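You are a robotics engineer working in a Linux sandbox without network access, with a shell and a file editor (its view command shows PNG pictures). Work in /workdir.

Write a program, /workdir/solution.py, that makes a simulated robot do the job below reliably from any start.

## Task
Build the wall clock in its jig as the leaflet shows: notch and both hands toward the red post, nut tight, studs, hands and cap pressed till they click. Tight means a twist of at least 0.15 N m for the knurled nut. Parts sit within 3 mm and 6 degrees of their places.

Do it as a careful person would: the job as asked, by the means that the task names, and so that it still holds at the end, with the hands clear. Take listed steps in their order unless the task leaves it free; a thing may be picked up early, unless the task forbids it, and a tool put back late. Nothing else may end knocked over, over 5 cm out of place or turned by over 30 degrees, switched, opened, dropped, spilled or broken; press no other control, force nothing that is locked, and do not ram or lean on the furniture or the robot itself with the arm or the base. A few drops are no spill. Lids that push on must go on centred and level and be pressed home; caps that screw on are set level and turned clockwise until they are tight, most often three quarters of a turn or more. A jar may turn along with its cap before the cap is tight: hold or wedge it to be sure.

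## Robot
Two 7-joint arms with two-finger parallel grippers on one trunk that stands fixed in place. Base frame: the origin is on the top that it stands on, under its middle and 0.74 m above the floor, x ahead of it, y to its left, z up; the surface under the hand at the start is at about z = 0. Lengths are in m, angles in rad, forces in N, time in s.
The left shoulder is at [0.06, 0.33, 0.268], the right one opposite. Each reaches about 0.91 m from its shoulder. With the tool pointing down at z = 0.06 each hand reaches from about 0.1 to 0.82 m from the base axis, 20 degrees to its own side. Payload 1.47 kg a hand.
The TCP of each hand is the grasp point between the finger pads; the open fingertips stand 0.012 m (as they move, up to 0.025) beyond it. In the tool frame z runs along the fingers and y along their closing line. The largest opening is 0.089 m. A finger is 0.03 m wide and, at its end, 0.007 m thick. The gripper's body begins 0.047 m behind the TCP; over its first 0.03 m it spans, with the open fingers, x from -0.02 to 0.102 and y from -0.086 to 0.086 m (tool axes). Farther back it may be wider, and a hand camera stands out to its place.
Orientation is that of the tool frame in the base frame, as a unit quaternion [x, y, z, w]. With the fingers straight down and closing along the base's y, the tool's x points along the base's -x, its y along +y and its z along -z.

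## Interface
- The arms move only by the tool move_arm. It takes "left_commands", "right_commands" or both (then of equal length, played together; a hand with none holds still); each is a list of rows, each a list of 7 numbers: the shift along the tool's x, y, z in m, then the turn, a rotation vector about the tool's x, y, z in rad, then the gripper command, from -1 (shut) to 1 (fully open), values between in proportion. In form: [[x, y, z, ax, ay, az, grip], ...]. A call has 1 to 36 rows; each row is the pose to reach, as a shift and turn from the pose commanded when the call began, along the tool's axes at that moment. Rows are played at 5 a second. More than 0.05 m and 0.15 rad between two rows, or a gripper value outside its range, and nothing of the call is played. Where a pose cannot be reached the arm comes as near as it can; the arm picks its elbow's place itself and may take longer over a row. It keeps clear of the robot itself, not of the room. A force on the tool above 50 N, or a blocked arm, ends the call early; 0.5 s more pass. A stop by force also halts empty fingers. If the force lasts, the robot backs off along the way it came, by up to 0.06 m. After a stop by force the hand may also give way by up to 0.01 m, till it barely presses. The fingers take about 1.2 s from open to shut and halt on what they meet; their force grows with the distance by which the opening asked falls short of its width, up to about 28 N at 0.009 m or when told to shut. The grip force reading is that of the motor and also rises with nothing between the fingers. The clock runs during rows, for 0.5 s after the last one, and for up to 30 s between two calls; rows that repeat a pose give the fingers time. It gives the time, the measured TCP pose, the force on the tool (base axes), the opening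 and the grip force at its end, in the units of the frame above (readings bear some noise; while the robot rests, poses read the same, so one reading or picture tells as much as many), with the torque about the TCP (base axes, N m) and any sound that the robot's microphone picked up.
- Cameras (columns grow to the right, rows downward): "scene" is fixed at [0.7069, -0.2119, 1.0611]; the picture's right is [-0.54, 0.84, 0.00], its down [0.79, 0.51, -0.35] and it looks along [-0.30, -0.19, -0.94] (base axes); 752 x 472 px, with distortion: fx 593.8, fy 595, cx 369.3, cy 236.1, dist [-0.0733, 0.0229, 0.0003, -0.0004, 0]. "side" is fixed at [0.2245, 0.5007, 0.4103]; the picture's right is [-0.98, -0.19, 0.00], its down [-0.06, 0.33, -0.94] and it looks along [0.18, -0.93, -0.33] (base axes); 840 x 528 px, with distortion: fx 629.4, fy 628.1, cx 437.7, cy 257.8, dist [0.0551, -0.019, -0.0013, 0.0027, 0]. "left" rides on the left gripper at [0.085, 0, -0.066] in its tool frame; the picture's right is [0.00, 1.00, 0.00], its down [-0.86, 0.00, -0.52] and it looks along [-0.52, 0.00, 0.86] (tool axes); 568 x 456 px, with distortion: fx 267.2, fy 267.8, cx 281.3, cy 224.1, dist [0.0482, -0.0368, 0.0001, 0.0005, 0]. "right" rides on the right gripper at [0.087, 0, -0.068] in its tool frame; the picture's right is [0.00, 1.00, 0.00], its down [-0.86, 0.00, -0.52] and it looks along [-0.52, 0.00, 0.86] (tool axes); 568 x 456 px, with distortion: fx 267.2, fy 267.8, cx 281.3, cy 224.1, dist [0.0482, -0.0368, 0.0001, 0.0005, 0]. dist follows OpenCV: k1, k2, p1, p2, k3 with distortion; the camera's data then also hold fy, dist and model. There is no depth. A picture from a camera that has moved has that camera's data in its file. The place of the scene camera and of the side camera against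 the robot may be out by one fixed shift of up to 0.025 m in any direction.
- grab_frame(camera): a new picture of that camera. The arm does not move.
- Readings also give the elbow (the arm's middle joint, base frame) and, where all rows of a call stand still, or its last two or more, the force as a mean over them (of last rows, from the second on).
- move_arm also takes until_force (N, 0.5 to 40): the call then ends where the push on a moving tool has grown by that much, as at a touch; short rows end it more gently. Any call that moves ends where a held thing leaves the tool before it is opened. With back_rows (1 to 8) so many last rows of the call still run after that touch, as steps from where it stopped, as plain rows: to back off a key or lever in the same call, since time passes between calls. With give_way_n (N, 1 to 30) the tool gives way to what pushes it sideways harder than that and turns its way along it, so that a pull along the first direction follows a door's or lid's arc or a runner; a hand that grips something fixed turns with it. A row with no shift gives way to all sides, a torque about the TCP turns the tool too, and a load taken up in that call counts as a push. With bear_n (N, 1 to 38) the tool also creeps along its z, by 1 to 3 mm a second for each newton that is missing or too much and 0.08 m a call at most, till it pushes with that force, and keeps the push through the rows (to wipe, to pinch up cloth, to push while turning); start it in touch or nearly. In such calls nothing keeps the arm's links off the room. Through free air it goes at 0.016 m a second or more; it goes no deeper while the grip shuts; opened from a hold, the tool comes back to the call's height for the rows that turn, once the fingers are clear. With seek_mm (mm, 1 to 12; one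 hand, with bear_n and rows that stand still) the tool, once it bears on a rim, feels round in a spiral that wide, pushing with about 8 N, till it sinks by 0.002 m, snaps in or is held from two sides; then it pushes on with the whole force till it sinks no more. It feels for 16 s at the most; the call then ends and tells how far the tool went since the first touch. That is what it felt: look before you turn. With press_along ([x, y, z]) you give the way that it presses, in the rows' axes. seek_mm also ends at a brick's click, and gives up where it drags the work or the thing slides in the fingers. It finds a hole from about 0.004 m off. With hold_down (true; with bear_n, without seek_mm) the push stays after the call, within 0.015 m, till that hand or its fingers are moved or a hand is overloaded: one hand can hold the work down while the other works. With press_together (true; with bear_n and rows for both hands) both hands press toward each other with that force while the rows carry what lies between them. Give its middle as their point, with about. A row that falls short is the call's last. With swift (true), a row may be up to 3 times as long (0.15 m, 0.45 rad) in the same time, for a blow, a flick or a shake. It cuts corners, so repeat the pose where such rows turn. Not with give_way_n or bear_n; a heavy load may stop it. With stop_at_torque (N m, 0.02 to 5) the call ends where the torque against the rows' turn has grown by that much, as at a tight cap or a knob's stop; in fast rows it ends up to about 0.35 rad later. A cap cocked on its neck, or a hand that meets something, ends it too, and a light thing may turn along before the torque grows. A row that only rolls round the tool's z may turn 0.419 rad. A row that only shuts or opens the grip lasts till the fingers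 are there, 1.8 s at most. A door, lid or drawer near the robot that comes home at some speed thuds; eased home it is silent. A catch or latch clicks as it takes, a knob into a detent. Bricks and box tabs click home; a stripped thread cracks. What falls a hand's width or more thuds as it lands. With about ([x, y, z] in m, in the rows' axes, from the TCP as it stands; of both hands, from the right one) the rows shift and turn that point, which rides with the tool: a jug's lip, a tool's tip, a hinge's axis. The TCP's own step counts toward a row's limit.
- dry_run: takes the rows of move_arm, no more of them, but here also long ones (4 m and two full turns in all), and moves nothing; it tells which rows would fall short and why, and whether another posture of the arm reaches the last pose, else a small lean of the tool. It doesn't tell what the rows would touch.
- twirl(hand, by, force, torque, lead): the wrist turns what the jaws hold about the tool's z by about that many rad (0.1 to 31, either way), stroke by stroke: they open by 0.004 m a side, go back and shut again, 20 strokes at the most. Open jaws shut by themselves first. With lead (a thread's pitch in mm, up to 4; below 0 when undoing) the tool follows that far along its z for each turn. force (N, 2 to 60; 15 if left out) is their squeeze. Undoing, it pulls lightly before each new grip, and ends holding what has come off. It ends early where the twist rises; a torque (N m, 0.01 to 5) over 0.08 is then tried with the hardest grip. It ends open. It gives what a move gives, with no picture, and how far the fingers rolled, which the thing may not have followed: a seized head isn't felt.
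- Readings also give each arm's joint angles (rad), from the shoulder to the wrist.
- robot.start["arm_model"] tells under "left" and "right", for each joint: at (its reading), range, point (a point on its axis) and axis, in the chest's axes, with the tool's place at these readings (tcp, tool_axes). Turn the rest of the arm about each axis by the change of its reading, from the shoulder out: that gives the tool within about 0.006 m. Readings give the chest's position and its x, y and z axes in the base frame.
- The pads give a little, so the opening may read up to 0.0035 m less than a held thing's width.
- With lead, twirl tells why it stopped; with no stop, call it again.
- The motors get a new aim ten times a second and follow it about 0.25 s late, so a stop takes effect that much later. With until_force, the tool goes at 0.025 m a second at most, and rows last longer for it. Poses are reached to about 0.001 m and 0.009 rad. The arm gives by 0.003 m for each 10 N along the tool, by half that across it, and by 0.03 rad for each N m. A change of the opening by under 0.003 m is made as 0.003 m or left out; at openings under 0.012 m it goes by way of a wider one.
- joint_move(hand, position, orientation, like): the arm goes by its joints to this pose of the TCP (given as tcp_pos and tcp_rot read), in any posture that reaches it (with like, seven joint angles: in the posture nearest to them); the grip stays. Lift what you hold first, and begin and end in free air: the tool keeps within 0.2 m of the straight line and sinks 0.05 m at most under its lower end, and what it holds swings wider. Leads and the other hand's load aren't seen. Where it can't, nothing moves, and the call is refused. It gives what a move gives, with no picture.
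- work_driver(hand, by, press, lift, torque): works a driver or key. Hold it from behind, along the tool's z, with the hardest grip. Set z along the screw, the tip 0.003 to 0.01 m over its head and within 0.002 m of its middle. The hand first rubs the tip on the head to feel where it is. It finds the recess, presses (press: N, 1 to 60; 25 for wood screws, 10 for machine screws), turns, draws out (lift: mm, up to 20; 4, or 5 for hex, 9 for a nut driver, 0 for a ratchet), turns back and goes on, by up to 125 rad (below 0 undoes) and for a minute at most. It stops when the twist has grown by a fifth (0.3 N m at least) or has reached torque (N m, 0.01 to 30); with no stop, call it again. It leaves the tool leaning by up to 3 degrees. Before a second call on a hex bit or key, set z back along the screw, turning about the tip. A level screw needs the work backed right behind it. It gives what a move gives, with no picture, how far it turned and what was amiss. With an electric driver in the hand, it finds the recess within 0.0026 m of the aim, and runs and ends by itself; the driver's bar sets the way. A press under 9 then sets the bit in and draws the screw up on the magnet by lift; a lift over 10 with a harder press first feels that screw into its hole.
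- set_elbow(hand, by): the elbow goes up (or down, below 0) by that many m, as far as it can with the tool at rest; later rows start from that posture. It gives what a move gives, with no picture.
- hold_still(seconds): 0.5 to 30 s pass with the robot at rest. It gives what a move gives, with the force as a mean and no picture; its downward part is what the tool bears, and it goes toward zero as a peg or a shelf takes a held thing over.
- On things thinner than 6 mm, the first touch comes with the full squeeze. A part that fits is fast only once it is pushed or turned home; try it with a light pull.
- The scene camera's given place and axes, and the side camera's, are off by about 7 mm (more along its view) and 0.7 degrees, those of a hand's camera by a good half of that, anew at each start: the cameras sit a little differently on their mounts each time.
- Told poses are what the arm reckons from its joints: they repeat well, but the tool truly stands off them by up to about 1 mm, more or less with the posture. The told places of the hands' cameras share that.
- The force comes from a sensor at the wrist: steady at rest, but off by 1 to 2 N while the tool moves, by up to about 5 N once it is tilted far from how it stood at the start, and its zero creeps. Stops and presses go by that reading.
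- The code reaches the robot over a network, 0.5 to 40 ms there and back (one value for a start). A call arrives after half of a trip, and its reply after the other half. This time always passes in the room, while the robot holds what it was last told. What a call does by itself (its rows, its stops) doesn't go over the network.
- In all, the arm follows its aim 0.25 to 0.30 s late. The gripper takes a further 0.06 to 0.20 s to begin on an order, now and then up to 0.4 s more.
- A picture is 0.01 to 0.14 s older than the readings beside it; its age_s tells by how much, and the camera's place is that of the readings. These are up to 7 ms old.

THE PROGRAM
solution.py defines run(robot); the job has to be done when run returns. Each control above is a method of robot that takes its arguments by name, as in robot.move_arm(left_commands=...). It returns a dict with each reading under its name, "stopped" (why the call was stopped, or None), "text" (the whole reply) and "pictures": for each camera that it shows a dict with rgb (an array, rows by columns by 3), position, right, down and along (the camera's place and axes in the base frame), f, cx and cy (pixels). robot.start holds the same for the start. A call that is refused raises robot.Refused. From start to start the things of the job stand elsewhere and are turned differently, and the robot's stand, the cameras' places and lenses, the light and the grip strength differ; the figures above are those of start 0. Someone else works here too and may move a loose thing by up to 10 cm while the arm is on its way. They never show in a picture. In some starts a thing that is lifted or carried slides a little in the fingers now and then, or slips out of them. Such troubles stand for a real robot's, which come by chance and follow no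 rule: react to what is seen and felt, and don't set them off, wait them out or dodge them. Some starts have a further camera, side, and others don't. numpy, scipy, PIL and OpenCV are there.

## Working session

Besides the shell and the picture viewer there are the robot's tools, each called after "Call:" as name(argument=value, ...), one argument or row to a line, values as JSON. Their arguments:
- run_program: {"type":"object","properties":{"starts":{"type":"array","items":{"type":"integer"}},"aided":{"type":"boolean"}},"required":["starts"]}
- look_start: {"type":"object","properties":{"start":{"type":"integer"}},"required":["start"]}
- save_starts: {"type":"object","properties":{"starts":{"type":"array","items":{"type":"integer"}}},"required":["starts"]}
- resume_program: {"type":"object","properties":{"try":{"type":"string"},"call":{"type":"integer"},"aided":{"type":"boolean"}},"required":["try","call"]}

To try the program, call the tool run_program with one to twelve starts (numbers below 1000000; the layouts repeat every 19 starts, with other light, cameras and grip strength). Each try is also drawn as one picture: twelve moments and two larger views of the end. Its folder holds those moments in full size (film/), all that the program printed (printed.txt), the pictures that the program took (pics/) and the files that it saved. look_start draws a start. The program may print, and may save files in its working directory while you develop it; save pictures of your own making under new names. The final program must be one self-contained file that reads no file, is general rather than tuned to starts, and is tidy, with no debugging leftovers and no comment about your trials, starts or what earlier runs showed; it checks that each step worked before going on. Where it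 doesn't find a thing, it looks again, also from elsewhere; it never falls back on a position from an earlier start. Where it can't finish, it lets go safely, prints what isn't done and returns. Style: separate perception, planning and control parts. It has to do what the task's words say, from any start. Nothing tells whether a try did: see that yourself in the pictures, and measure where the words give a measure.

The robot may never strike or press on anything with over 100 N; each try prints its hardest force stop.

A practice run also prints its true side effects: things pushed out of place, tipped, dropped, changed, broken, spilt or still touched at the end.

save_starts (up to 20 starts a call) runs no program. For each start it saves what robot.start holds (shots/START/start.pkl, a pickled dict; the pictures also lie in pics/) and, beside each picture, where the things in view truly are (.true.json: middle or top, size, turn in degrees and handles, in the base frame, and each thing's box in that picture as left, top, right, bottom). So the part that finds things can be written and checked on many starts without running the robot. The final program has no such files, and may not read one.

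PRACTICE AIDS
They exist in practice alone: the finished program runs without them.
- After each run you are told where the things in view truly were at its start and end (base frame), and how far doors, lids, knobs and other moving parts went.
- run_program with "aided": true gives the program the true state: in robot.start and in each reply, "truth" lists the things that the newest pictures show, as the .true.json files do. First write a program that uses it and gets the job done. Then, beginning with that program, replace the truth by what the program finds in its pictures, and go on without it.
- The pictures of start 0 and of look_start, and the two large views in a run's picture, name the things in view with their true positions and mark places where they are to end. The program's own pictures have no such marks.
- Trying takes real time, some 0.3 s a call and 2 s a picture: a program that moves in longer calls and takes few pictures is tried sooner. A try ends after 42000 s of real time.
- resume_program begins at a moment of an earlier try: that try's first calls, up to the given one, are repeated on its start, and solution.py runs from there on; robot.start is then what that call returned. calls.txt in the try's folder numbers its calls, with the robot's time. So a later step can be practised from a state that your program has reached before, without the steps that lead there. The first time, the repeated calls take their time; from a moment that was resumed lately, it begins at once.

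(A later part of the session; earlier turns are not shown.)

```bash
cd /workdir; cat src/20_perception.py src/22_silhouettes.py
```

```text
# ======================================================================================================================
# Perception
# ======================================================================================================================

class View:
    """A picture and the camera that took it. `mount` corrects the camera's told place; `tool` is the hand it rides on."""

    def __init__(self, picture, mount=np.eye(4), tool=None, opening=FULL_OPENING):
        self.image = np.asarray(picture["rgb"], np.float32)
        self.size = np.array(self.image.shape[1::-1])
        axes = np.array([picture["right"], picture["down"], picture["along"]], float).T
        self.told = make_pose(picture["position"], Rotation.from_matrix(axes).as_matrix())
        self.pose = self.told @ mount
        self.focal = np.array([picture["f"], picture.get("fy", picture["f"])], float)
        self.centre = np.array([picture["cx"], picture["cy"]], float)
        self.distortion = np.array(picture.get("dist", np.zeros(5)), float)
        self.tool, self.opening = tool, opening

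    @property
    def eye(self):
        return self.pose[:3, 3]

    def project(self, points, pose=None):
        """Pixels of points in the base frame; those behind or far beside the camera land outside the picture."""
        pose = self.pose if pose is None else pose
        local = (np.asarray(points, float) - pose[:3, 3]) @ pose[:3, :3]
        depth = np.maximum(local[..., 2], np.hypot(local[..., 0], local[..., 1]) / 1.7 + 1e-9)
        x, y = local[..., 0] / depth, local[..., 1] / depth
        k1, k2, p1, p2, k3 = self.distortion
        square = x * x + y * y
        capped = np.minimum(square, 1.9)
        radial = 1 + capped * (k1 + capped * (k2 + capped * k3))
        return np.stack([x * radial + 2 * p1 * x * y + p2 * (square + 2 * x * x),
                         y * radial + 2 * p2 * x * y + p1 * (square + 2 * y * y)], -1) * self.focal + self.centre

    def rays(self, pixels):
        pixels = np.asarray(pixels, float)
        flat = cv2.undistortPoints(((pixels - self.centre) / self.focal).reshape(-1, 1, 2), np.eye(3), self.distortion)
        return unit(np.c_[flat.reshape(-1, 2), np.ones(len(flat))] @ self.pose[:3, :3].T).reshape(*pixels.shape[:-1], 3)

    def on_level(self, pixels, height):
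        rays = self.rays(pixels)
        return self.eye + rays * ((height - self.eye[2]) / np.minimum(rays[..., 2], -1e-6))[..., None]

    def scale(self, point):
        """Pixels per metre at a point."""
        return self.focal[0] / max((point - self.eye) @ self.pose[:3, 2], 0.02)

    def open_area(self, margin=0.002):
        """1 where the gripper does not stand in the picture, else 0."""
        area = np.ones(self.image.shape[:2], np.float32)
        if self.tool is not None:
            balls = gripper_balls(self.opening)
            balls = balls[(balls[:, 2] > -0.08) & (balls[:, 0] < 0.03)]
            centres = place(self.tool, balls[:, :3])
            for centre, pixel, radius in zip(centres, self.project(centres), balls[:, 3]):
                cv2.circle(area, tuple(np.round(pixel).astype(int).tolist()),
                           int(1.1 * (radius + margin) * self.scale(centre)), 0, -1)
        return area

    def sees(self, points, solids, margin=0.002, growth=-0.0003):
        """Which points lie in the picture, with neither the gripper nor a solid in front."""
        points = np.asarray(points, float)
        return (sample(self.open_area(margin), self.project(points)) > 0.99) & ~hidden(solids, self.eye, points, growth)


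def sample(image, pixels):
    """Interpolated values of an image at pixels of any shape; 0 outside."""
    flat = np.asarray(pixels, np.float32).reshape(-1, 2)
    padded = np.pad(flat, ((0, -len(flat) % 512), (0, 0))).reshape(-1, 512, 2) if len(flat) else np.zeros((1, 1, 2), "f")
    values = cv2.remap(image, padded, None, cv2.INTER_LINEAR, borderMode=cv2.BORDER_CONSTANT)
    return values.reshape(-1, *image.shape[2:])[:len(flat)].reshape(*np.shape(pixels)[:-1], *image.shape[2:])


# ----------------------------------------------------------------------------------------------------------------------
# Fitting the edges of a known shape to pictures
# ----------------------------------------------------------------------------------------------------------------------

class Outline:
    """The edges of a shape, in the shape's own frame."""

    def __init__(self, spacing):
        self.spacing = spacing
        self.fixed, self.columns = [], []

    def line(self, start, end):
        start, end = np.array(start, float), np.array(end, float)
        count = max(2, int(np.linalg.norm(end - start) / self.spacing))
        shares = (np.arange(count)[:, None] + 0.5) / count
        self.fixed.append((start + shares * (end - start), np.tile(unit(end - start), (count, 1))))
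        return self

    def polygon(self, corners, z):
        for start, end in zip(corners, [*corners[1:], corners[0]]):
            self.line((*start, z), (*end, z))
        return self

    def rectangle(self, low, high, z):
        return self.polygon([(low[0], low[1]), (high[0], low[1]), (high[0], high[1]), (low[0], high[1])], z)

    def circle(self, centre, radius, z, start=0.0, end=2 * np.pi):
        count = max(int(radius * (end - start) / self.spacing), int(2.6 * (end - start)), 2)
        angles = start + (np.arange(count) + 0.5) / count * (end - start)
        cos, sin = np.cos(angles), np.sin(angles)
        self.fixed.append((np.c_[centre[0] + radius * cos, centre[1] + radius * sin, 0 * cos + z], np.c_[-sin, cos, 0 * cos]))
        return self

    def column(self, centre, radius, low, high):
        """The two sides of an upright cylinder, which depend on where it is seen from."""
        self.columns.append((np.array([*centre, 0.0]), radius, low, high))
        return self

    def seen_from(self, eye):
        """Points on the edges and their directions; every edge runs counter-clockwise round what it bounds."""
        parts = list(self.fixed)
        for centre, radius, low, high in self.columns:
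            away = (eye - centre)[:2]
            if np.linalg.norm(away) > 2 * radius:
                count = max(3, int(2 * (high - low) / self.spacing))
                heights = low + (np.arange(count)[:, None] + 0.5) / count * (high - low)
                for side in (-1, 1):
                    yaw = np.arctan2(away[1], away[0]) + side * np.arccos(radius / np.linalg.norm(away))
                    parts.append((centre + radius * heading(yaw) + heights * Z, np.tile(side * Z, (count, 1))))
        self.ids = np.concatenate([np.full(len(p[0]), i) for i, p in enumerate(parts)])  #DBG
        return np.concatenate([part[0] for part in parts]), np.concatenate([part[1] for part in parts])


class Edges:
    """The visible edge points of an outline in one view, and where the picture shows them."""

    def __init__(self, view, outline, pose, solids, image=None, margin=0.002):
        points, directions = outline.seen_from(place(inverse(pose), view.eye))
        seen = view.sees(place(pose, points), solids, margin)
        self.view, self.points, self.directions = view, points[seen], directions[seen]
        self.image = view.image if image is None else image
        self.found = self.normals = self.weights = None
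        self.ids = outline.ids[seen]  #DBG

    def contrast(self, pixels, normals):
        """The step in colour across edges with these normals."""
        along = normals[..., ::-1] * (1, -1)
        step = sum(sample(self.image, pixels + 0.75 * normals + slide * along)
                   - sample(self.image, pixels - 0.75 * normals + slide * along) for slide in (-1.0, 0.0, 1.0)) / 3
        inside = np.all((pixels > 2) & (pixels < self.view.size - 3), -1)
        return (np.maximum(step, 0) if self.image.ndim == 2 else np.linalg.norm(step, axis=-1)) * inside

    def projected(self, pose, camera=None):
        pixels = self.view.project(place(pose, self.points), camera)
        along = self.view.project(place(pose, self.points + 1e-4 * self.directions), camera) - pixels + 1e-9
        return pixels, unit(along[:, ::-1] * (1, -1))

    def best_shift(self, pose, reach):
        """The shift in the picture, of at most `reach` pixels, at which the edges match best, and that match."""
        pixels, normals = self.projected(pose)
        steps = np.arange(-reach, reach + 0.1, 1.0 if reach < 12 else 1.5)
        shifts = np.stack(np.meshgrid(steps, steps), -1).reshape(-1, 1, 2)
        every = slice(None, None, len(pixels) // 200 + 1)
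        match = np.minimum(self.contrast(pixels[every] + shifts, normals[every]), 14).mean(1)
        return shifts[np.argmax(match), 0], match.max()

    def search(self, pose, reach, camera=None, shift=0.0):
        """Looks across each edge point, `reach` pixels either way, for the nearest clear edge."""
        pixels, self.normals = self.projected(pose, camera)
        pixels = pixels + shift
        offsets = np.arange(-reach - 0.5, reach + 0.6, 0.5)
        strength = self.contrast(pixels[:, None] + offsets[:, None] * self.normals[:, None], self.normals[:, None])
        left, middle, right = strength[:, :-2], strength[:, 1:-1], strength[:, 2:]
        merit = np.sqrt(middle) * ((middle >= left) & (middle > right)) * np.exp(-0.5 * (offsets[1:-1] / reach) ** 2)
        rows, best = np.arange(len(pixels)), np.argmax(merit, 1)
        left, middle, right = left[rows, best], middle[rows, best], right[rows, best]
        fine = np.clip((right - left) / np.maximum(2 * middle - left - right, 1e-6) / 2, -0.5, 0.5)
        self.found = pixels + (offsets[1:-1][best] + 0.5 * fine)[:, None] * self.normals
        self.weights = np.clip((middle - 3) / 14, 0, 1) * (merit[rows, best] > 0)

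    def errors(self, pose, camera=None):
        return ((self.view.project(place(pose, self.points), camera) - self.found) * self.normals).sum(1)

    def support(self, pose, camera=None, within=0.8):
        """The share of the edge points that the picture bears out."""
        return float(np.mean((np.abs(self.errors(pose, camera)) < within) & (self.weights > 0.2))) if len(self.points) else 0.0


def refine(edge_sets, model, spreads, reaches=(4, 2.5, 1.5), shifts=None):
    """Finds the parameters for which `model` (parameters, index of the view -> pose, camera pose) fits the edges.

    `spreads` tells how far each parameter is likely to be from 0."""
    spreads = np.array(spreads, float)
    values = np.zeros(len(spreads))
    for stage, reach in enumerate(reaches):
        for index, edges in enumerate(edge_sets):
            pose, camera = model(values * spreads, index)
            edges.search(pose, reach, camera, shifts[index] if shifts and not stage else 0.0)
        weights = np.concatenate([edges.weights for edges in edge_sets])

        def errors(trial):
            return np.concatenate([edges.errors(*model(trial * spreads, index)) for index, edges in enumerate(edge_sets)])

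        for iteration in range(5):
            error = errors(values)
            if iteration in (0, 2):
                slope = np.stack([errors(values + 1e-3 * step) - error for step in np.eye(len(values))], 1) / 1e-3
            tolerance = 0.3 * reach if stage or iteration or not shifts else 1e3
            trust = 2.0 * weights / (1 + (error / tolerance) ** 2)
            values -= np.linalg.solve(slope.T @ (slope * trust[:, None]) + np.eye(len(values)), slope.T @ (trust * error) + values)
    return values * spreads


def fit_outline(views, outline, guess, solids=(), spreads=(0.004, 0.004, 0.001, 0.001, 0.001, 0.05), reach=0, filter=None,
                reaches=(4, 2.5, 1.5), margin=0.002):
    """The pose near the guess at which an outline fits the views, and the share of its edges that was found."""
    edge_sets = [Edges(view, outline, guess, solids, filter and filter(view), margin) for view in views]
    edge_sets = [edges for edges in edge_sets if len(edges.points) >= 8]
    if not edge_sets:
        return guess, 0.0
    shifts = [edges.best_shift(guess, reach)[0] for edges in edge_sets] if reach else None
    change = refine(edge_sets, lambda p, index: (guess @ make_pose(p[:3], p[3:]), None), spreads, reaches, shifts)
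    pose = guess @ make_pose(change[:3], change[3:])
    _LOG['edges'] = (edge_sets, pose)  #DBG
    return pose, float(np.average([edges.support(pose) for edges in edge_sets], weights=[len(e.points) for e in edge_sets]))


def jig_outline():
    outline = Outline(0.004).rectangle(PLATE_LOW, PLATE_HIGH, PLATE_HIGH[2])
    for half in (HOUSING_HALF, POCKET_HALF):
        outline.rectangle((-half, -half), (half, half), HOUSING_TOP)
    for post in POSTS:
        outline.circle(post, POST_RADIUS, POST_TOP).column(post, POST_RADIUS, 0.02, POST_TOP - 0.002)
    return outline.column(RED_POST, RED_POST_RADIUS, 0.015, RED_POST_TOP - 0.002)


def board_outline():
    outline = Outline(0.004).rectangle(np.negative(BOARD_HALF), BOARD_HALF, BOARD_TOP)
    for hole in BOARD_HOLES:
        outline.circle(hole, 0.0028, BOARD_TOP)
    for (x, y), half in RIDGES:
        for side, end in itertools.product((-1, 1), repeat=2):
            outline.line((x + end * 0.011, y + side * half, RIDGE_TOP), (x + end * 0.018, y + side * half, RIDGE_TOP))
    return outline


def face_outline():
    """The edges of the clock face; its frame lies in its top, with x toward the notch."""
    outline = Outline(0.004).circle((0, 0), FACE_RADIUS, 0, 0.07, 2 * np.pi - 0.07)
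    outline.spacing = 0.0015
    for hole in STUD_HOLES:
        outline.circle(hole, 0.0056, 0).circle(hole, 0.0031, 0)
    corners = [(FACE_RADIUS, NOTCH_HALF_WIDTH, 0), (NOTCH_ROOT, NOTCH_HALF_WIDTH, 0),
               (NOTCH_ROOT, -NOTCH_HALF_WIDTH, 0), (FACE_RADIUS, -NOTCH_HALF_WIDTH, 0)]
    for start, end in zip(corners, corners[1:]):
        outline.line(start, end)
    return outline


def part_outline(part):
    outline = Outline(0.0012)
    if part.hole:
        outline.circle((0, 0), part.hole, part.height)
    if part is not HANGER:
        outline.circle((0, 0), part.radius, part.height)
    for (start, end), side in itertools.product(zip(part.blade, part.blade[1:]), (-1, 1)):
        start, end = (np.array([x, side * y, 0.0018]) for x, y in (start, end))
        if part is HANGER:
            if start[1] == end[1]:
                outline.line(start, end)
        elif start[0] > 0:
            outline.line(start + max(0.009 - start[0], 0) * unit(end - start), end)
    if part is HANGER:
        outline.circle((0.042, 0), 0.0033, part.height)
        for x in (part.blade[0][0], part.blade[-1][0]):
            outline.line((x, -0.004, part.height), (x, 0.004, part.height))
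    return outline


def calibrate(views, jig):
    """The hand camera's correction and the jig's pose, from views of the jig with the wrist turned in various ways."""
    mount = inverse(views[0].told) @ views[0].pose
    for reach in (21, 0):
        edge_sets = [Edges(view, jig_outline(), jig, jig_solids(jig), margin=0.008 if reach else 0.003) for view in views]
        shifts = [edges.best_shift(jig, reach)[0] for edges in edge_sets] if reach else None

        def model(p, index):
            camera = views[index].told @ mount @ make_pose(p[:3], p[3:6])
            return jig @ flat_pose(*p[6:9]), shifted(camera, p[9 + 3 * index:12 + 3 * index])

        spreads = [0.006] * 3 + [0.012] * 3 + [0.01, 0.01, 0.05] + [0.0002] * 3 * len(views)
        change = refine(edge_sets, model, spreads, (6, 4, 3) if reach else (3, 2, 1.5), shifts)
        support = np.mean([edges.support(*model(change, index)) for index, edges in enumerate(edge_sets)])
        _LOG['calib'] = (edge_sets, [model(change, i) for i in range(len(views))], change)  #DBG
        mount, jig = mount @ make_pose(change[:3], change[3:6]), jig @ flat_pose(*change[6:9])
        for view in views:
            view.pose = view.told @ mount
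    return mount, jig, support


# ----------------------------------------------------------------------------------------------------------------------
# Fitting the silhouettes of the small loose parts
# ----------------------------------------------------------------------------------------------------------------------

def yellowness(image):
    """Near 1 on brass, about 0.35 on wood and near 0 on grey, whatever the shade."""
    return 1 - (image[..., 2] + 3) / (image[..., 1] * 0.6 + image[..., 0] * 0.4 + 6)


class Patch:
    """The pixels round a loose part in one view, with the share of each that looks like the part."""

    def __init__(self, view, body, centre, solids):
        self.view = view
        scale = view.scale(centre) / (unit(centre - view.eye) @ view.pose[:3, 2]) ** 0.5
        reach = (body.reach + 0.006) * scale
        middle = np.round(view.project(centre))
        steps = np.arange(-int(reach), int(reach) + 1)
        pixels = middle + np.stack(np.meshgrid(steps, steps), -1).reshape(-1, 2)
        pixels = pixels[np.linalg.norm(pixels - middle, axis=1) < reach]
        self.pixels = pixels[view.sees(view.on_level(pixels, centre[2]), solids, 0.001, 0.001)]
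        self.usable = len(self.pixels) > 0.5 * len(pixels)
        if not self.usable:
            return
        colours = sample(cv2.GaussianBlur(view.image, (0, 0), 0.5), self.pixels)
        distance = np.linalg.norm(self.pixels - middle, axis=1) / scale
        around, within = distance > body.reach + 0.002, distance < 0.8 * body.reach
        if around.sum() < 20 or within.sum() < 12:
            self.usable = False
            return
        value = yellowness(colours) if body.brass else np.log(colours[:, 2] + 5)
        ground = np.percentile(value[around], 70)
        self.contrast = np.percentile(value[within], 75) - ground
        self.share = np.clip((value - ground) / max(self.contrast, 0.1) * 1.3 - 0.15, 0, 1)
        glint = colours[:, 1] > 1.12 * np.percentile(colours[around, 1], 90)
        self.weights = np.where(glint & (self.share < 0.6) & body.brass, 0.05, 1.0)

    def depth_in(self, body, pose):
        """How far each pixel lies inside the body's silhouette; below 0 outside."""
        depth = np.full(len(self.pixels), -np.inf)
        for piece in body.pieces:
            hull = cv2.convexHull(self.view.project(place(pose, body.rings(piece))).astype("f"))[:, 0].astype(float)
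            inward = unit((np.roll(hull, -1, 0) - hull)[:, ::-1] * (-1, 1) + 1e-9)
            depth = np.maximum(depth, (self.pixels @ inward.T - (hull * inward).sum(1)).min(1))
        return depth

    def errors(self, body, pose, softness):
        return (0.5 + 0.5 * np.tanh(self.depth_in(body, pose) / softness) - self.share) * self.weights

    def mismatch(self, body, pose):
        """The pixels in and next to the silhouette that contradict it, as a share of its area."""
        depth = self.depth_in(body, pose)
        wrong = np.maximum(np.abs(self.errors(body, pose, 1.0)) - 0.25, 0) / 0.75
        return float(wrong[depth > -5].sum() / max((depth > 0).sum(), 1))


def fit_body(patches, body, guess, spreads=(0.004, 0.004, 0.004, 0.4, 0.4), steps=(2.5, 1.5, 1.0, 1.0, 1.0)):
    """The pose near the guess at which a body's silhouette fits the patches, and the mismatch that is left.

    `spreads` tells how far it may shift along the base's axes and tilt about its own."""
    spreads, values = np.array(spreads, float), np.zeros(5)
    nudges = np.array([1e-4, 1e-4, 1e-4, 0.01, 0.01]) / spreads

    def pose_for(trial):
        change = trial * spreads
        return shifted(guess @ turned(np.eye(4), body.middle, (*change[3:], 0)), change[:3])

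    for softness in steps:
        def errors(trial):
            return np.concatenate([patch.errors(body, pose_for(trial), softness) for patch in patches]) / 0.6

        error = errors(values)
        slope = np.stack([(errors(values + nudge * axis) - error) / nudge for nudge, axis in zip(nudges, np.eye(5))], 1)
        values -= 1.3 * np.linalg.solve(slope.T @ slope + 1.3 * np.eye(5), slope.T @ error + values)
    pose = pose_for(values)
    return pose, float(np.mean([patch.mismatch(body, pose) for patch in patches]))


def axis_pose(body, middle, axis):
    """The pose that puts a body's middle at a point and its z along an axis."""
    axis = unit(axis)
    across = unit(np.cross(Z, axis)) if abs(axis[2]) < 0.9999 else Y
    return make_pose(middle, np.array([np.cross(across, axis), across, axis]).T) @ make_pose(-body.middle)


def rest_poses(body, centre, level):
    """The ways in which a body can rest on a level, each with the freedom that is left to it."""
    turns = np.arange(12) * np.pi / 6
    standing, lying = (0.004, 0.004, 0.0007, 0.01, 0.01), (0.004, 0.004, 0.0007, 0.4, 0.01)
    if body is STUD_BODY:
        ways = [(-Z, standing)] + [(heading(turn) - 0.035 * Z, lying) for turn in turns]
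    else:
        ways = [(Z, standing)]
    for axis, freedom in ways:
        pose = axis_pose(body, centre, axis)
        yield shifted(pose, (level - body.underside(pose)) * Z), freedom


def locate_body(views, body, centre, level, solids):
    """The pose of a loose part near a point on a level, and the mismatch that is left."""
    pose, freedom = next(rest_poses(body, centre, level))
    for attempt in range(2):
        patches = [Patch(view, body, place(pose, body.middle), solids) for view in views]
        patches = [patch for patch in patches if patch.usable]
        if not patches:
            return pose, 1.0
        if not attempt:
            pose, _ = fit_body(patches, body, pose, freedom, (4, 4, 3, 2))
    _LOG['patches'] = patches  #DBG
    centre = place(pose, body.middle)

    def best(guesses):
        rough = sorted(((*fit_body(patches, body, *guess, (2.0,)), guess[1]) for guess in guesses), key=lambda fit: fit[1])
        return min((fit_body(patches, body, pose, freedom) for pose, _, freedom in rough[:3]), key=lambda fit: fit[1])

    pose, mismatch = best(rest_poses(body, centre, level))
    if mismatch > 0.06 and len(patches) > 1:
        slants = (0.0,) if body is CAP_BODY else (1.2,) if body is NUT_BODY else (-0.5, 0.5)
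        askew = best((axis_pose(body, centre, heading(turn) + slant * Z), (0.004, 0.004, 0.004, 0.4, 0.4))
                     for turn in np.arange(8) * np.pi / 4 for slant in slants)
        if askew[1] < 0.55 * mismatch:
            return askew
    return pose, mismatch
```

```bash
cd /workdir; cat src/30_planning.py src/40_control.py
```

```text
# ======================================================================================================================
# Planning
# ======================================================================================================================

class Kinematics:
    """Forward and inverse kinematics of one arm, for many postures at a time."""

    def __init__(self, start, side):
        model = start["arm_model"][side]
        chest = make_pose(start["chest position"], np.array(start["chest axes"], float).T)
        self.reference = np.array(model["at"], float)
        self.limits = np.array(model["range"], float)
        self.points = place(chest, model["point"])
        self.axes = unit(np.array(model["axis"], float) @ chest[:3, :3].T)
        self.shoulder = self.points[0]
        self.tool = chest @ make_pose(model["tcp"], Rotation.from_matrix(np.array(model["tool_axes"]).T).as_matrix())
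        self.cross = np.cross(self.axes[:, None], -np.eye(3))
        elbow, wrist = self.points[3], self.points[5]
        forearm = self.axes[4] * ((elbow - wrist) @ self.axes[4])
        self.link_balls = [(2, self.shoulder + share * (self.points[2] - self.shoulder), 0.075) for share in (0.4, 0.7)]
        self.link_balls += [(3, elbow, 0.105), (3, wrist + 0.85 * forearm, 0.075)]
        self.link_balls += [(4, wrist + share * forearm, 0.06) for share in (0.6, 0.4, 0.2)]
        self.link_balls += [(5, wrist + share * self.axes[5], 0.048) for share in (-0.04, 0.0, 0.04)]

    def links(self, postures):
        """How each link has moved away from the reference posture: (n, 7, 4, 4)."""
        angles = (np.atleast_2d(postures) - self.reference)[..., None, None]
        steps = np.tile(np.eye(4), (len(angles), 7, 1, 1))
        steps[..., :3, :3] += np.sin(angles) * self.cross + (1 - np.cos(angles)) * (self.cross @ self.cross)
        steps[..., :3, 3] = self.points - np.einsum("njab,jb->nja", steps[..., :3, :3], self.points)
        for joint in range(1, 7):
            steps[:, joint] = steps[:, joint - 1] @ steps[:, joint]
        return steps

    def forward(self, postures):
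        return self.links(postures)[:, 6] @ self.tool

    def balls(self, postures, tool_balls):
        """Centres (n, m, 3) and radii (m) of the spheres that fill the arm's links and then the tool."""
        links = self.links(postures)
        tools = links[:, 6] @ self.tool
        on_links = np.stack([links[:, j, :3, :3] @ point + links[:, j, :3, 3] for j, point, _ in self.link_balls], 1)
        on_tool = np.einsum("nab,mb->nma", tools[:, :3, :3], tool_balls[:, :3]) + tools[:, None, :3, 3]
        return np.concatenate([on_links, on_tool], 1), np.r_[[r for _, _, r in self.link_balls], tool_balls[:, 3]]

    def solve(self, targets, seeds, steps=45, settle=0.12):
        """Postures for the target poses, from one seed each, and whether they reach them."""
        postures = np.array(seeds, float)
        low, high = self.limits.T
        for step in range(steps):
            links = self.links(postures)
            tools = links[:, 6] @ self.tool
            error = np.c_[targets[:, :3, 3] - tools[:, :3, 3],
                          0.25 * turn_of(targets[:, :3, :3] @ tools[:, :3, :3].transpose(0, 2, 1))]
            axes = np.einsum("njab,jb->nja", links[..., :3, :3], self.axes)
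            points = np.einsum("njab,jb->nja", links[..., :3, :3], self.points) + links[..., :3, 3]
            jacobian = np.concatenate([np.cross(axes, tools[:, None, :3, 3] - points), 0.25 * axes], 2).transpose(0, 2, 1)
            wish = np.maximum(low + 0.45 - postures, 0) - np.maximum(postures - high + 0.45, 0)
            wish[:, 2] -= settle * (postures[:, 2] - seeds[:, 2])
            wish *= step < steps - 8
            rest = error - np.einsum("nij,nj->ni", jacobian, wish)
            weights = np.linalg.solve(jacobian @ jacobian.transpose(0, 2, 1) + 2e-4 * np.eye(6), rest[..., None])
            change = wish + (jacobian.transpose(0, 2, 1) @ weights)[..., 0]
            change /= np.maximum(1, np.abs(change).max(1, keepdims=True) / 0.4)
            postures = np.clip(postures + change, low + 0.08, high - 0.08)
        return postures, np.linalg.norm(error, axis=1) < 5e-4

    def seeds(self, target):
        """Elbow-up postures that face the target, with the wrist set in various ways."""
        upright = target[2, 2] < -0.8
        wrist = place(target, (0, 0, -0.25)) - self.shoulder
        facing = np.arctan2(wrist[1], wrist[0]) * np.sign(self.axes[0, 2])
        wrists = [(0.0, 1.2)] if upright else [(0.0, 1.2), (0.0, -0.6), (1.5, 1.2), (-1.5, 1.2)]
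        return np.array([(facing, 0.1, swivel, 2.0, roll, pitch, spin)
                         for swivel in (0.0, -0.7, 0.7) for roll, pitch in wrists for spin in (-2.0, 0.0, 2.0)])


class Planner:
    """Finds postures and joint paths that keep the arm, the gripper and its load clear of the room."""

    LINK_MARGIN = 0.012

    def __init__(self, kinematics):
        self.kinematics = kinematics
        self.own_base = [Column(kinematics.shoulder, 0.068, 0, 0.17), Ball(kinematics.shoulder, 0.105)]

    def clearance(self, postures, tool_balls, solids):
        """The least gap between the arm and the solids in each posture; the links count as a little thicker."""
        centres, radii = self.kinematics.balls(postures, tool_balls)
        gaps = distance_to(solids, centres)
        gaps[:, 5:] = np.minimum(gaps[:, 5:], distance_to(self.own_base, centres[:, 5:]))
        gaps[:, :len(self.kinematics.link_balls)] -= self.LINK_MARGIN
        return (gaps - radii).min(1)

    def strain(self, postures):
        """How awkward postures are: elbow swung out, joints near their limits, arm stretched."""
        low, high = self.kinematics.limits.T
        room = np.minimum(postures - low, high - postures)
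        return (0.6 * postures[:, 2] ** 2 + 12 * (np.maximum(0.45 - room, 0) ** 2).sum(1)
                + 6 * np.maximum(0.75 - postures[:, 3], 0) ** 2)

    def postures(self, chains, tool_balls, solids, near, margin=0.0):
        """For each chain of poses that the arm is to pass in one sweep: (cost, postures), or (inf, None)."""
        chains = np.array(chains)
        seeds = [self.kinematics.seeds(chain[0]) for chain in chains]
        owner = np.repeat(np.arange(len(chains)), [len(group) for group in seeds])
        postures, cost, found = np.concatenate(seeds), np.zeros(len(owner)), []
        for stage in range(chains.shape[1]):
            before = postures
            postures, good = self.kinematics.solve(chains[owner, stage], before, steps=20 if stage else 45)
            if stage:
                good &= np.abs(postures - before).max(1) < 1.0
            if good.any():
                good[good] = self.clearance(postures[good], tool_balls, solids) > margin
            found = [earlier[good] for earlier in found + [postures]]
            owner, postures = owner[good], postures[good]
            cost = np.maximum(cost[good], self.strain(postures))
            if not len(owner):
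                return [(np.inf, None)] * len(chains)
        cost += 0.03 * np.abs(found[0] - near).sum(1)
        best = [(np.inf, None)] * len(chains)
        for index in np.argsort(-cost):
            best[owner[index]] = (cost[index], [stage[index] for stage in found])
        return best

    def path(self, start, goal, tool_balls, solids, margin=0.012):
        """Postures between which straight joint moves lead from start to goal, or None."""
        at_start, at_goal = self.clearance(np.array([start, goal]), tool_balls, solids) - 0.001

        def free(first, last):
            line = np.linspace(first, last, int(np.abs(last - first).max() / 0.035) + 2)
            needed = np.minimum(margin, np.minimum(at_start + 0.02 * np.abs(line - start).max(1),
                                                   at_goal + 0.02 * np.abs(line - goal).max(1)))
            return bool(np.all(self.clearance(line, tool_balls, solids) > needed))

        if free(start, goal):
            return [start, goal]
        for rise in (0.04, 0.1, 0.18, 0.28):
            ends = np.array([start, goal])
            above, reached = self.kinematics.solve(make_pose(rise * Z) @ self.kinematics.forward(ends), ends)
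            route = [start, *above[reached], goal]
            if all(free(*leg) for leg in zip(route, route[1:])):
                return self.shorten(route, free)
        return self.explore(start, goal, free)

    def explore(self, start, goal, free):
        """Grows a random tree from either end until the two meet."""
        random = np.random.default_rng(0)
        low, high = self.kinematics.limits.T
        low = np.maximum(low + 0.1, np.minimum(start, goal) - 0.9)
        high = np.minimum(high - 0.1, np.maximum(start, goal) + 0.9)
        trees = [[[start]], [[goal]]]
        for attempt in range(700):
            mine, other = trees[attempt % 2], trees[1 - attempt % 2]
            aim = random.uniform(low, high)
            branch = min(mine, key=lambda route: np.linalg.norm(route[-1] - aim))
            node = branch[-1] + (aim - branch[-1]) * min(1, random.uniform(0.2, 1.0) / np.linalg.norm(aim - branch[-1]))
            if not free(branch[-1], node):
                continue
            mine.append(branch + [node])
            partner = min(other, key=lambda route: np.linalg.norm(route[-1] - node))
            if free(node, partner[-1]):
                route = mine[-1] + partner[::-1]
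                return self.shorten(route[::-1] if attempt % 2 else route, free)
        return None

    @staticmethod
    def shorten(route, free):
        short, index = [route[0]], 0
        while index < len(route) - 1:
            index = next(ahead for ahead in range(len(route) - 1, index, -1)
                         if ahead == index + 1 or free(route[index], route[ahead]))
            short.append(route[index])
        return short


# ======================================================================================================================
# Control
# ======================================================================================================================

class Arm:
    """Moves one arm and keeps its latest readings."""

    def __init__(self, robot, side):
        self.robot, self.side = robot, side
        self.reply = robot.start
        self.kinematics = Kinematics(robot.start, side)
        self.planner = Planner(self.kinematics)
        self.aim = self.pose
        self.grip = self.grip_for(self.opening)

    @property
    def pose(self):
        return make_pose(self.reading("tcp_pos"), Rotation.from_quat(self.reading("tcp_rot")).as_matrix())

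    @property
    def posture(self):
        return self.reading("joint angles")

    @property
    def opening(self):
        return float(self.reading("gripper_width"))

    @property
    def force(self):
        return self.reading("wrist_force")

    def reading(self, name):
        return np.array(self.reply[f"{self.side}_{name}"], float)

    @staticmethod
    def grip_for(opening):
        return float(np.clip(2 * opening / FULL_OPENING - 1, -1, 1))

    def call(self, control, aim, **arguments):
        """Runs a control and keeps track of the commanded pose, from which the next rows count."""
        _LOG['calls'] += 1  #DBG
        self.reply = getattr(self.robot, control)(**arguments)
        _LOG['t'] = self.reply['t']  #DBG
        miss = np.eye(4) if aim is None else inverse(aim) @ self.pose
        off_course = np.linalg.norm(miss[:3, 3]) > 0.0016 or np.linalg.norm(turn_of(miss)) > 0.02
        self.aim = self.pose if aim is None or off_course else aim
        log('   ', control, {k: v for k, v in arguments.items() if 'commands' not in k and k not in ('position', 'orientation', 'like', 'hand')} or '', 'p', mm(self.pose[:3, 3]), 'OFF %s %.3f' % (mm(miss[:3, 3]), np.linalg.norm(turn_of(miss))) if off_course else '', 'F', self.force, 'w', mm(self.opening), ' | '.join(l for l in self.reply['text'].split('\n') if not l.startswith(('t:', 'left_', 'right_', 'chest')) and 'joints allow' not in l))  #DBG
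        return self.reply

    def play(self, poses, **options):
        """Passes the poses, one a row."""
        back = inverse(self.aim)
        rows = [[*map(float, (back @ pose)[:3, 3]), *map(float, turn_of(back @ pose)), self.grip] for pose in poses]
        return self.call("move_arm", poses[-1], **{f"{self.side}_commands": rows}, **options)

    def line(self, target, stride=0.03, swing=0.12, about=(0, 0, 0)):
        """Poses that lead from the commanded pose to the target while the tool's point `about` goes straight."""
        start, end = self.aim @ make_pose(about), target @ make_pose(about)
        step = inverse(start) @ end
        shift, turn = step[:3, 3], turn_of(step)
        count = int(np.ceil(max(np.linalg.norm(shift) / stride, np.linalg.norm(turn) / swing, 1)))
        count = max(min(count, 34), int(np.linalg.norm(shift) / 0.04) + 1, int(np.linalg.norm(turn) / 0.13) + 1)
        return [start @ make_pose(shift * share, turn * share) @ make_pose(-np.array(about))
                for share in np.arange(1, count + 1) / count]

    def move(self, target, stride=0.03, swing=0.12, about=(0, 0, 0), rest=0, **options):
        """Goes straight to the target pose and tells whether it got there."""
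        poses = self.line(target, stride, swing, about)
        reply = self.play(poses + poses[-1:] * rest, **options)
        return not reply["stopped"] and np.linalg.norm(self.pose[:3, 3] - target[:3, 3]) < 0.003

    def shift(self, shift, **options):
        return self.move(shifted(self.aim, shift), **options)

    def settle(self, target, away, tolerance=0.00025, about=(0, 0, 0)):
        """Comes up to the target from `away` again and again until the tool's point `about` lands squarely on it."""
        axis, wanted = unit(away), place(target, about)
        aim = target
        for attempt in range(8):
            self.play(self.line(shifted(aim, away)) + [aim, aim])
            miss = place(self.pose, about) - wanted
            across = miss - axis * (miss @ axis)
            if np.linalg.norm(across) < tolerance * (1 + attempt / 6):
                break
            aim = shifted(aim, -across * (0.8 if np.linalg.norm(across) > 0.0006 else 0.35))
        return miss

    def touch(self, shift, force=3.0, stride=0.001):
        """Feels along the shift and tells whether it met something."""
        target = shifted(self.aim, shift)
        start = self.aim
        touched = bool(self.play(self.line(target, stride), until_force=force)["stopped"])
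        if touched:
            way = unit(shift)
            self.aim = shifted(start, way * ((self.pose[:3, 3] - start[:3, 3]) @ way))
        return touched

    def set_opening(self, opening):
        self.grip = self.grip_for(opening)
        self.play([self.aim])

    def wait(self, seconds=0.6):
        self.call("hold_still", self.aim, seconds=seconds)

    def follow(self, route, target):
        """Passes the postures of a route by joint moves and ends at the target pose."""
        stops = []
        for first, last in zip(route, route[1:]):
            ends = self.kinematics.forward(np.linspace(first, last, 5))[:, :3, 3]
            length = np.linalg.norm(np.diff(ends, axis=0), axis=1).sum()
            sag = min(ends[0, 2], ends[-1, 2]) - ends[:, 2].min()
            count = int(max(length / 0.4, np.abs(last - first)[:6].max() / 1.3, min(sag / 0.02, 2))) + 1
            stops += list(np.linspace(first, last, count + 1)[1:])
        poses = [*self.kinematics.forward(np.array(stops))[:-1], target]
        for posture, pose in zip(stops, poses):
            try:
                self.call("joint_move", pose, hand=self.side, position=[*map(float, pose[:3, 3])],
                          orientation=[*map(float, Rotation.from_matrix(pose[:3, :3]).as_quat())],
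                          like=[*map(float, posture)])
            except self.robot.Refused as refusal:
                log('refused', refusal, posture)  #DBG
                return False
            if np.abs(self.posture - posture).max() > 0.25: log('POSTURE differs', self.posture, posture)  #DBG
            if self.reply["stopped"]:
                return False
        return True

    def picture(self, camera=None):
        camera = camera or self.side
        _LOG['calls'] += 1  #DBG
        return self.robot.grab_frame(camera=camera)["pictures"][camera]
```

```bash
cd /workdir; cat dev/aid.py dev/aid2.py dev/e11.py dev/build.py dev/fake.py dev/pk.py dev/truth.py
```

```text
def Balls(rows): return Many([Ball(r[:3],r[3]) for r in np.array(rows)])
class Many:
    def __init__(s,items): s.items=items
    def distance(s,p): return distance_to(s.items,p)
CAM_NOM = make_pose((0.086, 0, -0.067), Rotation.from_matrix(np.array([[0,1,0],[-0.856,0,-0.517],[-0.517,0,0.856]]).T).as_matrix())
def vpose(target, dist, az, el, off=np.radians(12)):
    lean = np.pi/2 - el - (np.radians(31.1) - off)
    T = hand_down((0,0,0), az, lean)
    cam = np.asarray(target) + dist*(heading(az)*np.cos(el) + Z*np.sin(el))
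    return shifted(T, cam - place(T, CAM_NOM[:3,3]))
class Aid:
    def __init__(s, robot):
        s.robot=robot; s.T={}
        for t in robot.start['truth']: s.T.setdefault(t['name'],[]).append(t)
        m=s.T['clock movement'][0]; s.jig=flat_pose(*m['centre'][:2],np.radians(m['yaw']+90))
        s.side='left' if m['centre'][1]>0 else 'right'
        s.arm=Arm(robot,s.side); s.far=Arm(robot,'right' if s.side=='left' else 'left')
        s.solids=[Box.spanning(np.eye(4),(-2,-2,-1),(2,2,0)),Box.spanning(s.jig,(0.45,-2,0),(1,2,2)),Box.spanning(s.jig,(-.1,0.42,0),(1,2,.06)),Box.spanning(s.jig,(-.12,0.58,0),(1,2,.3)),
                  Column((0,0),0.05,0,1),Column((0,0),0.085,0.04,0.12)]+jig_solids(s.jig)
        if 'leaflet' in s.T:
            l=s.T['leaflet'][0]; L=flat_pose(*l['centre'][:2],np.radians(l['yaw']+90))
        else: L=s.jig@flat_pose(0.29,0)
        s.solids.append(Box.spanning(L@make_pose((-0.0965,0,0),0.55*Y),(0,-.215,0),(0.2,.215,0.315)))
        f=s.T['poured clock face'][0]; s.face=flat_pose(*f['centre'][:2],np.radians(f['yaw']+90),0.046); s.face_solid=Column(f['centre'],0.1,0,0.046); s.solids.append(s.face_solid)
        n,o=next((n,o) for n,o in (('parts board',(0,0)),('brass washer',(.005,-.048)),('rubber washer',(.005,-.1))) if n in s.T); b=s.T[n][0]; s.board=flat_pose(*b['centre'][:2],np.radians(b['yaw']+90))@flat_pose(*o)
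        s.solids.append(Box.spanning(s.board,(-.08,-.125,0),(.08,.125,.014)))
        s.n=0
    def park(s):
        far=s.far; near,_=s.arm.kinematics.balls(s.arm.posture,gripper_balls(0.089))
        c=[hand_down(far.kinematics.shoulder*[1,1,0]+r*heading(a)+0.42*Z,a+np.pi+d) for r in (0.2,0.25) for a in np.radians(np.arange(-120,121,20)) for d in (0.8,-0.8)]
        res=far.planner.postures([[p] for p in c],gripper_balls(0.089),s.solids,far.posture,0.03)
        mid=place(s.jig,(0,-0.25,0.4))
        i=min(range(len(c)),key=lambda i:res[i][0]*0.1-np.linalg.norm(c[i][:3,3]-mid))
        route=far.planner.path(far.posture,res[i][1][0],gripper_balls(0.089),s.solids+[Balls(np.c_[near[0],_])],0.03)
        log('park',c[i][:3,3],route); far.follow(route,c[i])
        cs,r=far.kinematics.balls(far.posture,np.array([[0,0,z,0.1] for z in (-.05,-.15,-.25)])); s.solids.append(Balls(np.c_[cs[0],r])); s.solids.append(Column(far.kinematics.shoulder,0.1,0,0.35))
        s.arm.reply=far.reply
    def go(s,cands,opening=None,margin=0.004,extra=None,bias=None):
        a=s.arm; balls=gripper_balls(a.opening if opening is None else opening)
        if extra is not None: balls=np.r_[balls,extra]
        chains=[c if isinstance(c,list) else [c] for c in cands]
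        res=a.planner.postures(chains,balls,s.solids,a.posture,margin)
        cost=np.array([r[0] for r in res])+(0 if bias is None else np.array(bias))
        for i in np.argsort(cost)[:3]:
            if not np.isfinite(cost[i]): break
            route=a.planner.path(a.posture,res[i][1][0],balls,s.solids)
            if route is not None and a.follow(route,chains[i][0]): return i
        log('NO WAY'); return None
    def snap(s,name):
        a=s.arm; a.wait(0.5); _LOG['calls']+=1; r=s.robot.grab_frame(camera=s.side)
        pickle.dump({'pic':dict(r['pictures'][s.side]),'tool':a.pose,'w':a.opening,'truth':r.get('truth'),'q':a.posture},open('%02d_%s.pkl'%(s.n,name),'wb')); s.n+=1
import os
rad=np.radians
class Aid2(Aid):
    def view(s,name='v'):
        a=s.arm; a.wait(0.5); _LOG['calls']+=1; r=s.robot.grab_frame(camera=s.side); s.truth=r.get('truth')
        pickle.dump({'pic':dict(r['pictures'][s.side]),'tool':a.pose,'w':a.opening,'truth':r.get('truth'),'q':a.posture,'mount':s.mount},open('%02d_%s.pkl'%(s.n,name),'wb')); s.n+=1
        return View(r['pictures'][s.side],s.mount,a.pose,a.opening)
    def scene(s,name='scene',cam='scene'):
        _LOG['calls']+=1; r=s.robot.grab_frame(camera=cam); s.truth=r.get('truth'); a=s.arm
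        pickle.dump({'pic':dict(r['pictures'][cam]),'truth':r.get('truth'),'tool_':a.pose},open('%02d_%s.pkl'%(s.n,name),'wb')); s.n+=1
        return View(r['pictures'][cam])
    def tell(s,name):
        for t in s.truth or []:
            if t['name']==name: log('TRUTH',name,mm(place(inverse(s.tjig),t['centre'])),'yaw',round(t['yaw']-np.degrees(yaw_of(s.tjig))),'tilt',t['tilt'],t['foot_top_z'])
    def setup(s):
        s.mount=np.eye(4); s.tjig=s.jig.copy(); s.park(); J=yaw_of(s.jig); vs=[]
        for k in range(4):
            c=[vpose(place(s.jig,(0.01,0,0.05)),0.2,J+k*np.pi/2+d,rad(el)) for d in (0.3,0,0.6) for el in (60,72)]
            if s.go(c,margin=0.01,bias=np.arange(6)*0.3) is not None: vs.append(s.view('jig'))
        s.mount,s.jig,sup=calibrate(vs,s.jig); log('calib',mm(s.mount[:3,3]),np.degrees(turn_of(s.mount)),mm(s.jig[:3,3]),sup)
        vs=[]
        for el in (85,60):
            if s.go([vpose(s.face[:3,3],0.2,az,rad(el)) for az in rad(np.arange(0,360,45))],margin=0.01) is not None: vs.append(s.view('face'))
        s.face,sup=fit_outline(vs,face_outline(),s.face,reach=6); log('face',mm(s.face[:3,3]),sup)
        b=s.T['parts board'][0]; s.board=flat_pose(*b['centre'][:2],np.radians(b['yaw']+90)); B=yaw_of(s.board); vs=[]
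        for v in (0.06,-0.06):
            if s.go([vpose(place(s.board,(0.01,v,0.02)),0.17,B+d,rad(78)) for d in rad([0,90,180,270])],margin=0.01) is not None: vs.append(s.view('board'))
        s.board,sup=fit_outline(vs,board_outline(),s.board,reach=6); log('board',mm(s.board[:3,3]),sup)
    def save(s,name):
        d={k:v for k,v in s.__dict__.items() if k not in ('robot','arm','far','solids','face_solid')}
        d['solids']=[(type(x).__name__,x.__dict__,x is s.face_solid) if not isinstance(x,Many) else ('Balls',{'rows':[[*b.centre,b.radius] for b in x.items]},False) for x in s.solids]; d['aim']=s.arm.aim; d['grip']=s.arm.grip; d['calls']=_LOG['calls']; d['start']={k:v for k,v in s.start0.items() if k!='pictures'}
        pickle.dump(d,open('state_%s.pk'%name,'wb')); log('SAVED',name,'at call',_LOG['calls']); print('saved',name,_LOG['calls'])
    @classmethod
    def resume(cls,robot,path):
        d=pickle.load(open(path,'rb')); s=cls.__new__(cls); s.__dict__.update(d); s.robot=robot; s.start0=d['start']
        for k in ('arm_model',): robot.start.setdefault(k,d['start'][k])
        for k,v in d['start'].items(): robot.start.setdefault(k,v)
        s.solids=[]; s.face_solid=None
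        for n,f,isface in d['solids']:
            s.solids.append(globals()[n](**f))
            if isface: s.face_solid=s.solids[-1]
        s.arm=Arm(robot,s.side); s.arm.aim=d['aim']; s.arm.grip=d['grip']; _LOG['calls']=d['calls']; return s
    def slot(s,part): return s.board@flat_pose(*part.slot,RIDGE_TOP)
    def pick(s,part,guess,offset,yaws,below,close=0,extra=0.012):
        """grips with the finger middle at offset (part frame), fingertips `below` its underside; returns part pose in tool"""
        a=s.arm; w=2*part.radius; a.set_opening(w+extra); tip=fingertip(w)
        g=lambda P,y,h=0: hand_down(place(P,(offset,0,tip-below+h)),yaw_of(P)+y)
        i=s.go([[g(guess,y,0.05),g(guess,y,0.012)] for y in yaws],margin=0.0005); y=yaws[i]
        a.shift(-0.05*heading(yaw_of(guess)+y)); vs=[s.view('pre')]
        a.move(g(guess,y,0.02)); vs.append(s.view('pre'))
        P,sup=fit_outline(vs,part_outline(part),guess,reach=5,spreads=(.002,.002,.001,1e-4,1e-4,.03 if part.blade else 1e-4)); log('fit',part.name,mm(place(inverse(guess),P[:3,3])),sup)
        T=g(P,y); a.move(shifted(T,0.005*Z)); a.move(T,stride=0.002,until_force=4)
        a.set_opening(close); a.wait(0.5); held=inverse(a.pose)@P; log('held',mm(held[:3,3])); held[1,3]=0
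        a.shift(0.03*Z); v=s.view('held')
        H,sup=fit_outline([v],part_outline(part),a.pose@held,reach=3,spreads=(.002,.002,.001,.01,.01,.03 if part.blade else 1e-4),margin=0.0); H=inverse(a.pose)@H
        log('inhand',mm(H[:3,3]),np.degrees(turn_of(inverse(held)@H)),sup)
        return held
    def above(s,held,z,yaws):
        c=[s.jig@flat_pose(0,0,y,z)@inverse(held) for y in yaws]
        i=s.go([[T,shifted(T,-0.004*Z)] for T in c],margin=0.002); return c[i]
def run(robot):
    try: go(robot)
    except Exception: log(traceback.format_exc()); print('EXC')
def pinch(face,phi,pitch,side,depth=0.016,skew=0.0):
    """tool pose pinching the rim of face (top frame) at azimuth phi"""
    out=heading(phi); z=-heading(phi+skew); y=side*Z; rim=out*FACE_RADIUS-FACE_THICKNESS/2*Z
    return face@turned(make_pose(rim+z*(depth-0.025),np.array([np.cross(y,z),y,z]).T),rim,pitch*np.cross(out,Z))
def tipped(face,phi,angle):
    out=heading(phi); return face@turned(np.eye(4),-out*STAND_RADIUS-FACE_THICKNESS*Z,angle*np.cross(out,Z))
def last(a): return ' | '.join(l for l in a.reply['text'].split('\n') if not l.startswith(('t:', 'left_', 'right_', 'chest')) and 'joints allow' not in l)[:330]
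def level_hand(position,yaw,pitch=0.0):
    """fingers level, pointing away from side yaw, camera up"""
    return hand_down(position,yaw+np.pi,-np.pi/2+pitch)
def get_stud(s,c):
    a=s.arm; a.set_opening(0.03); vs=[]; used=None; azs=rad(np.arange(0,360,30))
    for k in range(2):
        A=[z for z in azs if used is None or 1.0<abs(wrap(z-used))<2.2]
        i=s.go([vpose(c,0.14,z,rad(62)) for z in A],margin=0.008); used=A[i]; vs.append(s.view('stud'))
    P,mis=locate_body(vs,STUD_BODY,c,0.0007,jig_solids(s.jig)); ax=P[:3,2]; y=np.arctan2(ax[1],ax[0]); log('stud',mm(P[:3,3]),np.degrees(y),ax[2],mis)
    a.set_opening(0.022); G=hand_down(P[:3,3]*[1,1,0]+heading(y)*0.0165+0.026*Z,y)
    s.go([[shifted(G,0.03*Z),shifted(G,0.004*Z)]],margin=0.001); a.settle(shifted(G,.014*Z),0.005*Z); a.touch(-0.018*Z,2.5,0.002); log('tip z',mm(a.pose[2,3]-.0252))
    a.set_opening(0); a.wait(.5); held=inverse(a.pose)@P; log('held',mm(held[:3,3]),held[:3,2],mm(a.opening)); assert a.opening>0.009
    a.shift(0.04*Z); s.view('held'); return held
def go(robot):
    s=Aid2.resume(robot,'/workdir/runs/015_start0/state_nut_done.pk'); a=s.arm; s.n=100
    s.go([vpose(s.jig[:3,3]+.07*Z,0.2,az,rad(80)) for az in rad(np.arange(0,360,45))],margin=0.01); v=s.view('dial')
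    D,sup=fit_outline([v],face_outline(),s.jig@make_pose(0.072*Z),reach=4); log('dial',mm(place(inverse(s.jig),D[:3,3])),np.degrees(turn_of(inverse(s.jig)@D)),sup); s.dial=D
    studs=[np.array(t['centre']) for t in s.T['hour stud']]; log(studs)
    c=min(studs,key=lambda p:np.linalg.norm(p-(.52,-.254,0)))+(.002,.002,0); held=get_stud(s,c)
    held=make_pose((held[0,3],0,0.0192),np.array([[0,0,1],[0,1,0],[-1,0,0.]]))
    opts=[(k,d) for k in range(4) for d in rad(np.arange(-70,71,14))]
    put=lambda k,d,h,D=D,back=0: shifted(level_hand(place(D,STUD_HOLES[k])+h*Z,yaw_of(D)+k*np.pi/2+d)@make_pose(-held[:3,3]),back*heading(yaw_of(D)+k*np.pi/2+d))
    r=a.planner.postures([[put(*o,0.02,back=0.03),put(*o,0.02),put(*o,0.003)] for o in opts],gripper_balls(0.012),s.solids,a.posture,0.002)
    log([(o[0],round(np.degrees(o[1])),round(x[0],2)) for o,x in zip(opts,r) if x[0]<3])
    i=s.go([[put(*o,0.02,back=0.03),put(*o,0.02),put(*o,0.003)] for o in opts],margin=0.002); k,d=opts[i]; v=s.view('aim'); s.tell('hour stud')
    D2,sup=fit_outline([v],face_outline(),D,reach=4,spreads=(.002,.002,.002,.003,.003,.005)); log('dial2',mm(place(inverse(D),D2[:3,3])),np.degrees(turn_of(inverse(D)@D2)),sup,k,np.degrees(d))
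    T=put(k,d,0.009,D2); a.move(shifted(T,0.008*Z)); a.wait(.5); s.held,s.Tp,s.D2,s.k=held,T,D2,k; s.save('stud_over')
    where=lambda:mm(place(inverse(D2),place(a.pose,held[:3,3]))-STUD_HOLES[k])
    for dx,dy in ((0,0),(.0012,0),(-.0012,0),(0,.0012),(0,-.0012),(0,0)):
        a.settle(shifted(T,D2[:3,:3]@[dx,dy,0]),0.004*Z,about=held[:3,3]); a.touch(-0.011*Z,2.5,0.001); log('OFFSET',dx,dy,where(),last(a)[-60:])
        if s.n<107 or dx or dy: s.view('in'); a.shift(0.008*Z,stride=.004)
    s.view('in'); s.tell('hour stud'); a.set_opening(0.02); s.view('rel'); s.tell('hour stud'); a.shift(0.04*Z); s.view('after'); s.tell('hour stud'); a.wait(.5); s.save('stud_set')
import sys, glob, re
args=sys.argv[1:]
final='final' in args
extra=[a for a in args if a.endswith('.py')]
text=''.join(open(f).read() for f in sorted(glob.glob('/workdir/src/*.py')))
for e in extra: text+='\n'+open(e).read()
if final:
    text=''.join(l for l in text.splitlines(True) if '#DBG' not in l).rstrip()+'\n'
open('/workdir/solution.py' if 'lib' not in args else '/workdir/dev/sol.py','w').write(text)
if not extra and not final: open('/workdir/dev/sol.py','w').write(text)
compile(text,'solution','exec')
import sys; sys.path.insert(0,'/workdir/dev')
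import pickle, truth as tr
ns={'__name__':'x'}
exec(''.join(open('/workdir/dev/'+f).read() for f in ('sol.py','aid.py','aid2.py')),ns); ns['log']=lambda *a:None
globals().update({k:v for k,v in ns.items() if not k.startswith('__')})
class Fake:
    def __init__(s,k):
        s.start=pickle.load(open(f'/workdir/shots/{k}/start.pkl','rb')); s.start['truth']=[{**t,'name':n} for n,v in tr.truth(k).items() for t in v]
def aid(k):
    s=Aid2(Fake(k)); s.solids.append(Box.spanning(s.board,(-.025,-.115,0),(.07,.11,.029))); return s
import sys, pickle, cv2, numpy as np
# pk.py out cols scale [crop=x0,y0,x1,y1] files.pkl
a=sys.argv[1:]; out,cols,sc=a[0],int(a[1]),float(a[2]); a=a[3:]; crop=None
if a[0].startswith('crop='): crop=[int(x) for x in a[0][5:].split(',')]; a=a[1:]
ims=[]
for f in a:
    im=pickle.load(open(f,'rb'))['pic']['rgb'][:,:,::-1].copy() if f.endswith('pkl') else cv2.imread(f)
    if crop: im=im[crop[1]:crop[3],crop[0]:crop[2]]
    im=(255*(im/255.)**0.75).astype(np.uint8)
    im=cv2.resize(im,None,fx=sc,fy=sc,interpolation=cv2.INTER_CUBIC if sc>1 else cv2.INTER_AREA)
    cv2.putText(im,f.split('/')[-1][:-4],(2,12),0,0.45,(0,255,0),1); ims.append(im)
h=max(i.shape[0] for i in ims); w=max(i.shape[1] for i in ims)
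ims=[cv2.copyMakeBorder(i,0,h-i.shape[0],0,w-i.shape[1],cv2.BORDER_CONSTANT) for i in ims]
while len(ims)%cols: ims.append(np.zeros_like(ims[0]))
cv2.imwrite('/workdir/view/'+out+'.png',np.vstack([np.hstack(ims[i:i+cols]) for i in range(0,len(ims),cols)]))
import json, glob, pickle, numpy as np
def truth(s):
    th={}
    for f in sorted(glob.glob(f'/workdir/shots/{s%19}/pics/*.true.json')):
        for t in json.load(open(f))['things']: th[(t['name'],tuple(t['centre']))]=t
    T={}
    for k in sorted(th): T.setdefault(k[0],[]).append(th[k])
    if 'clock movement' not in T: T['clock movement']=[{'centre':[0.463,0.428,0.075],'yaw':-135}]
    return T
def jig(s):
    m=truth(s)['clock movement'][0]; return np.array([*m['centre'][:2],0]),np.radians(m['yaw']+90)
```

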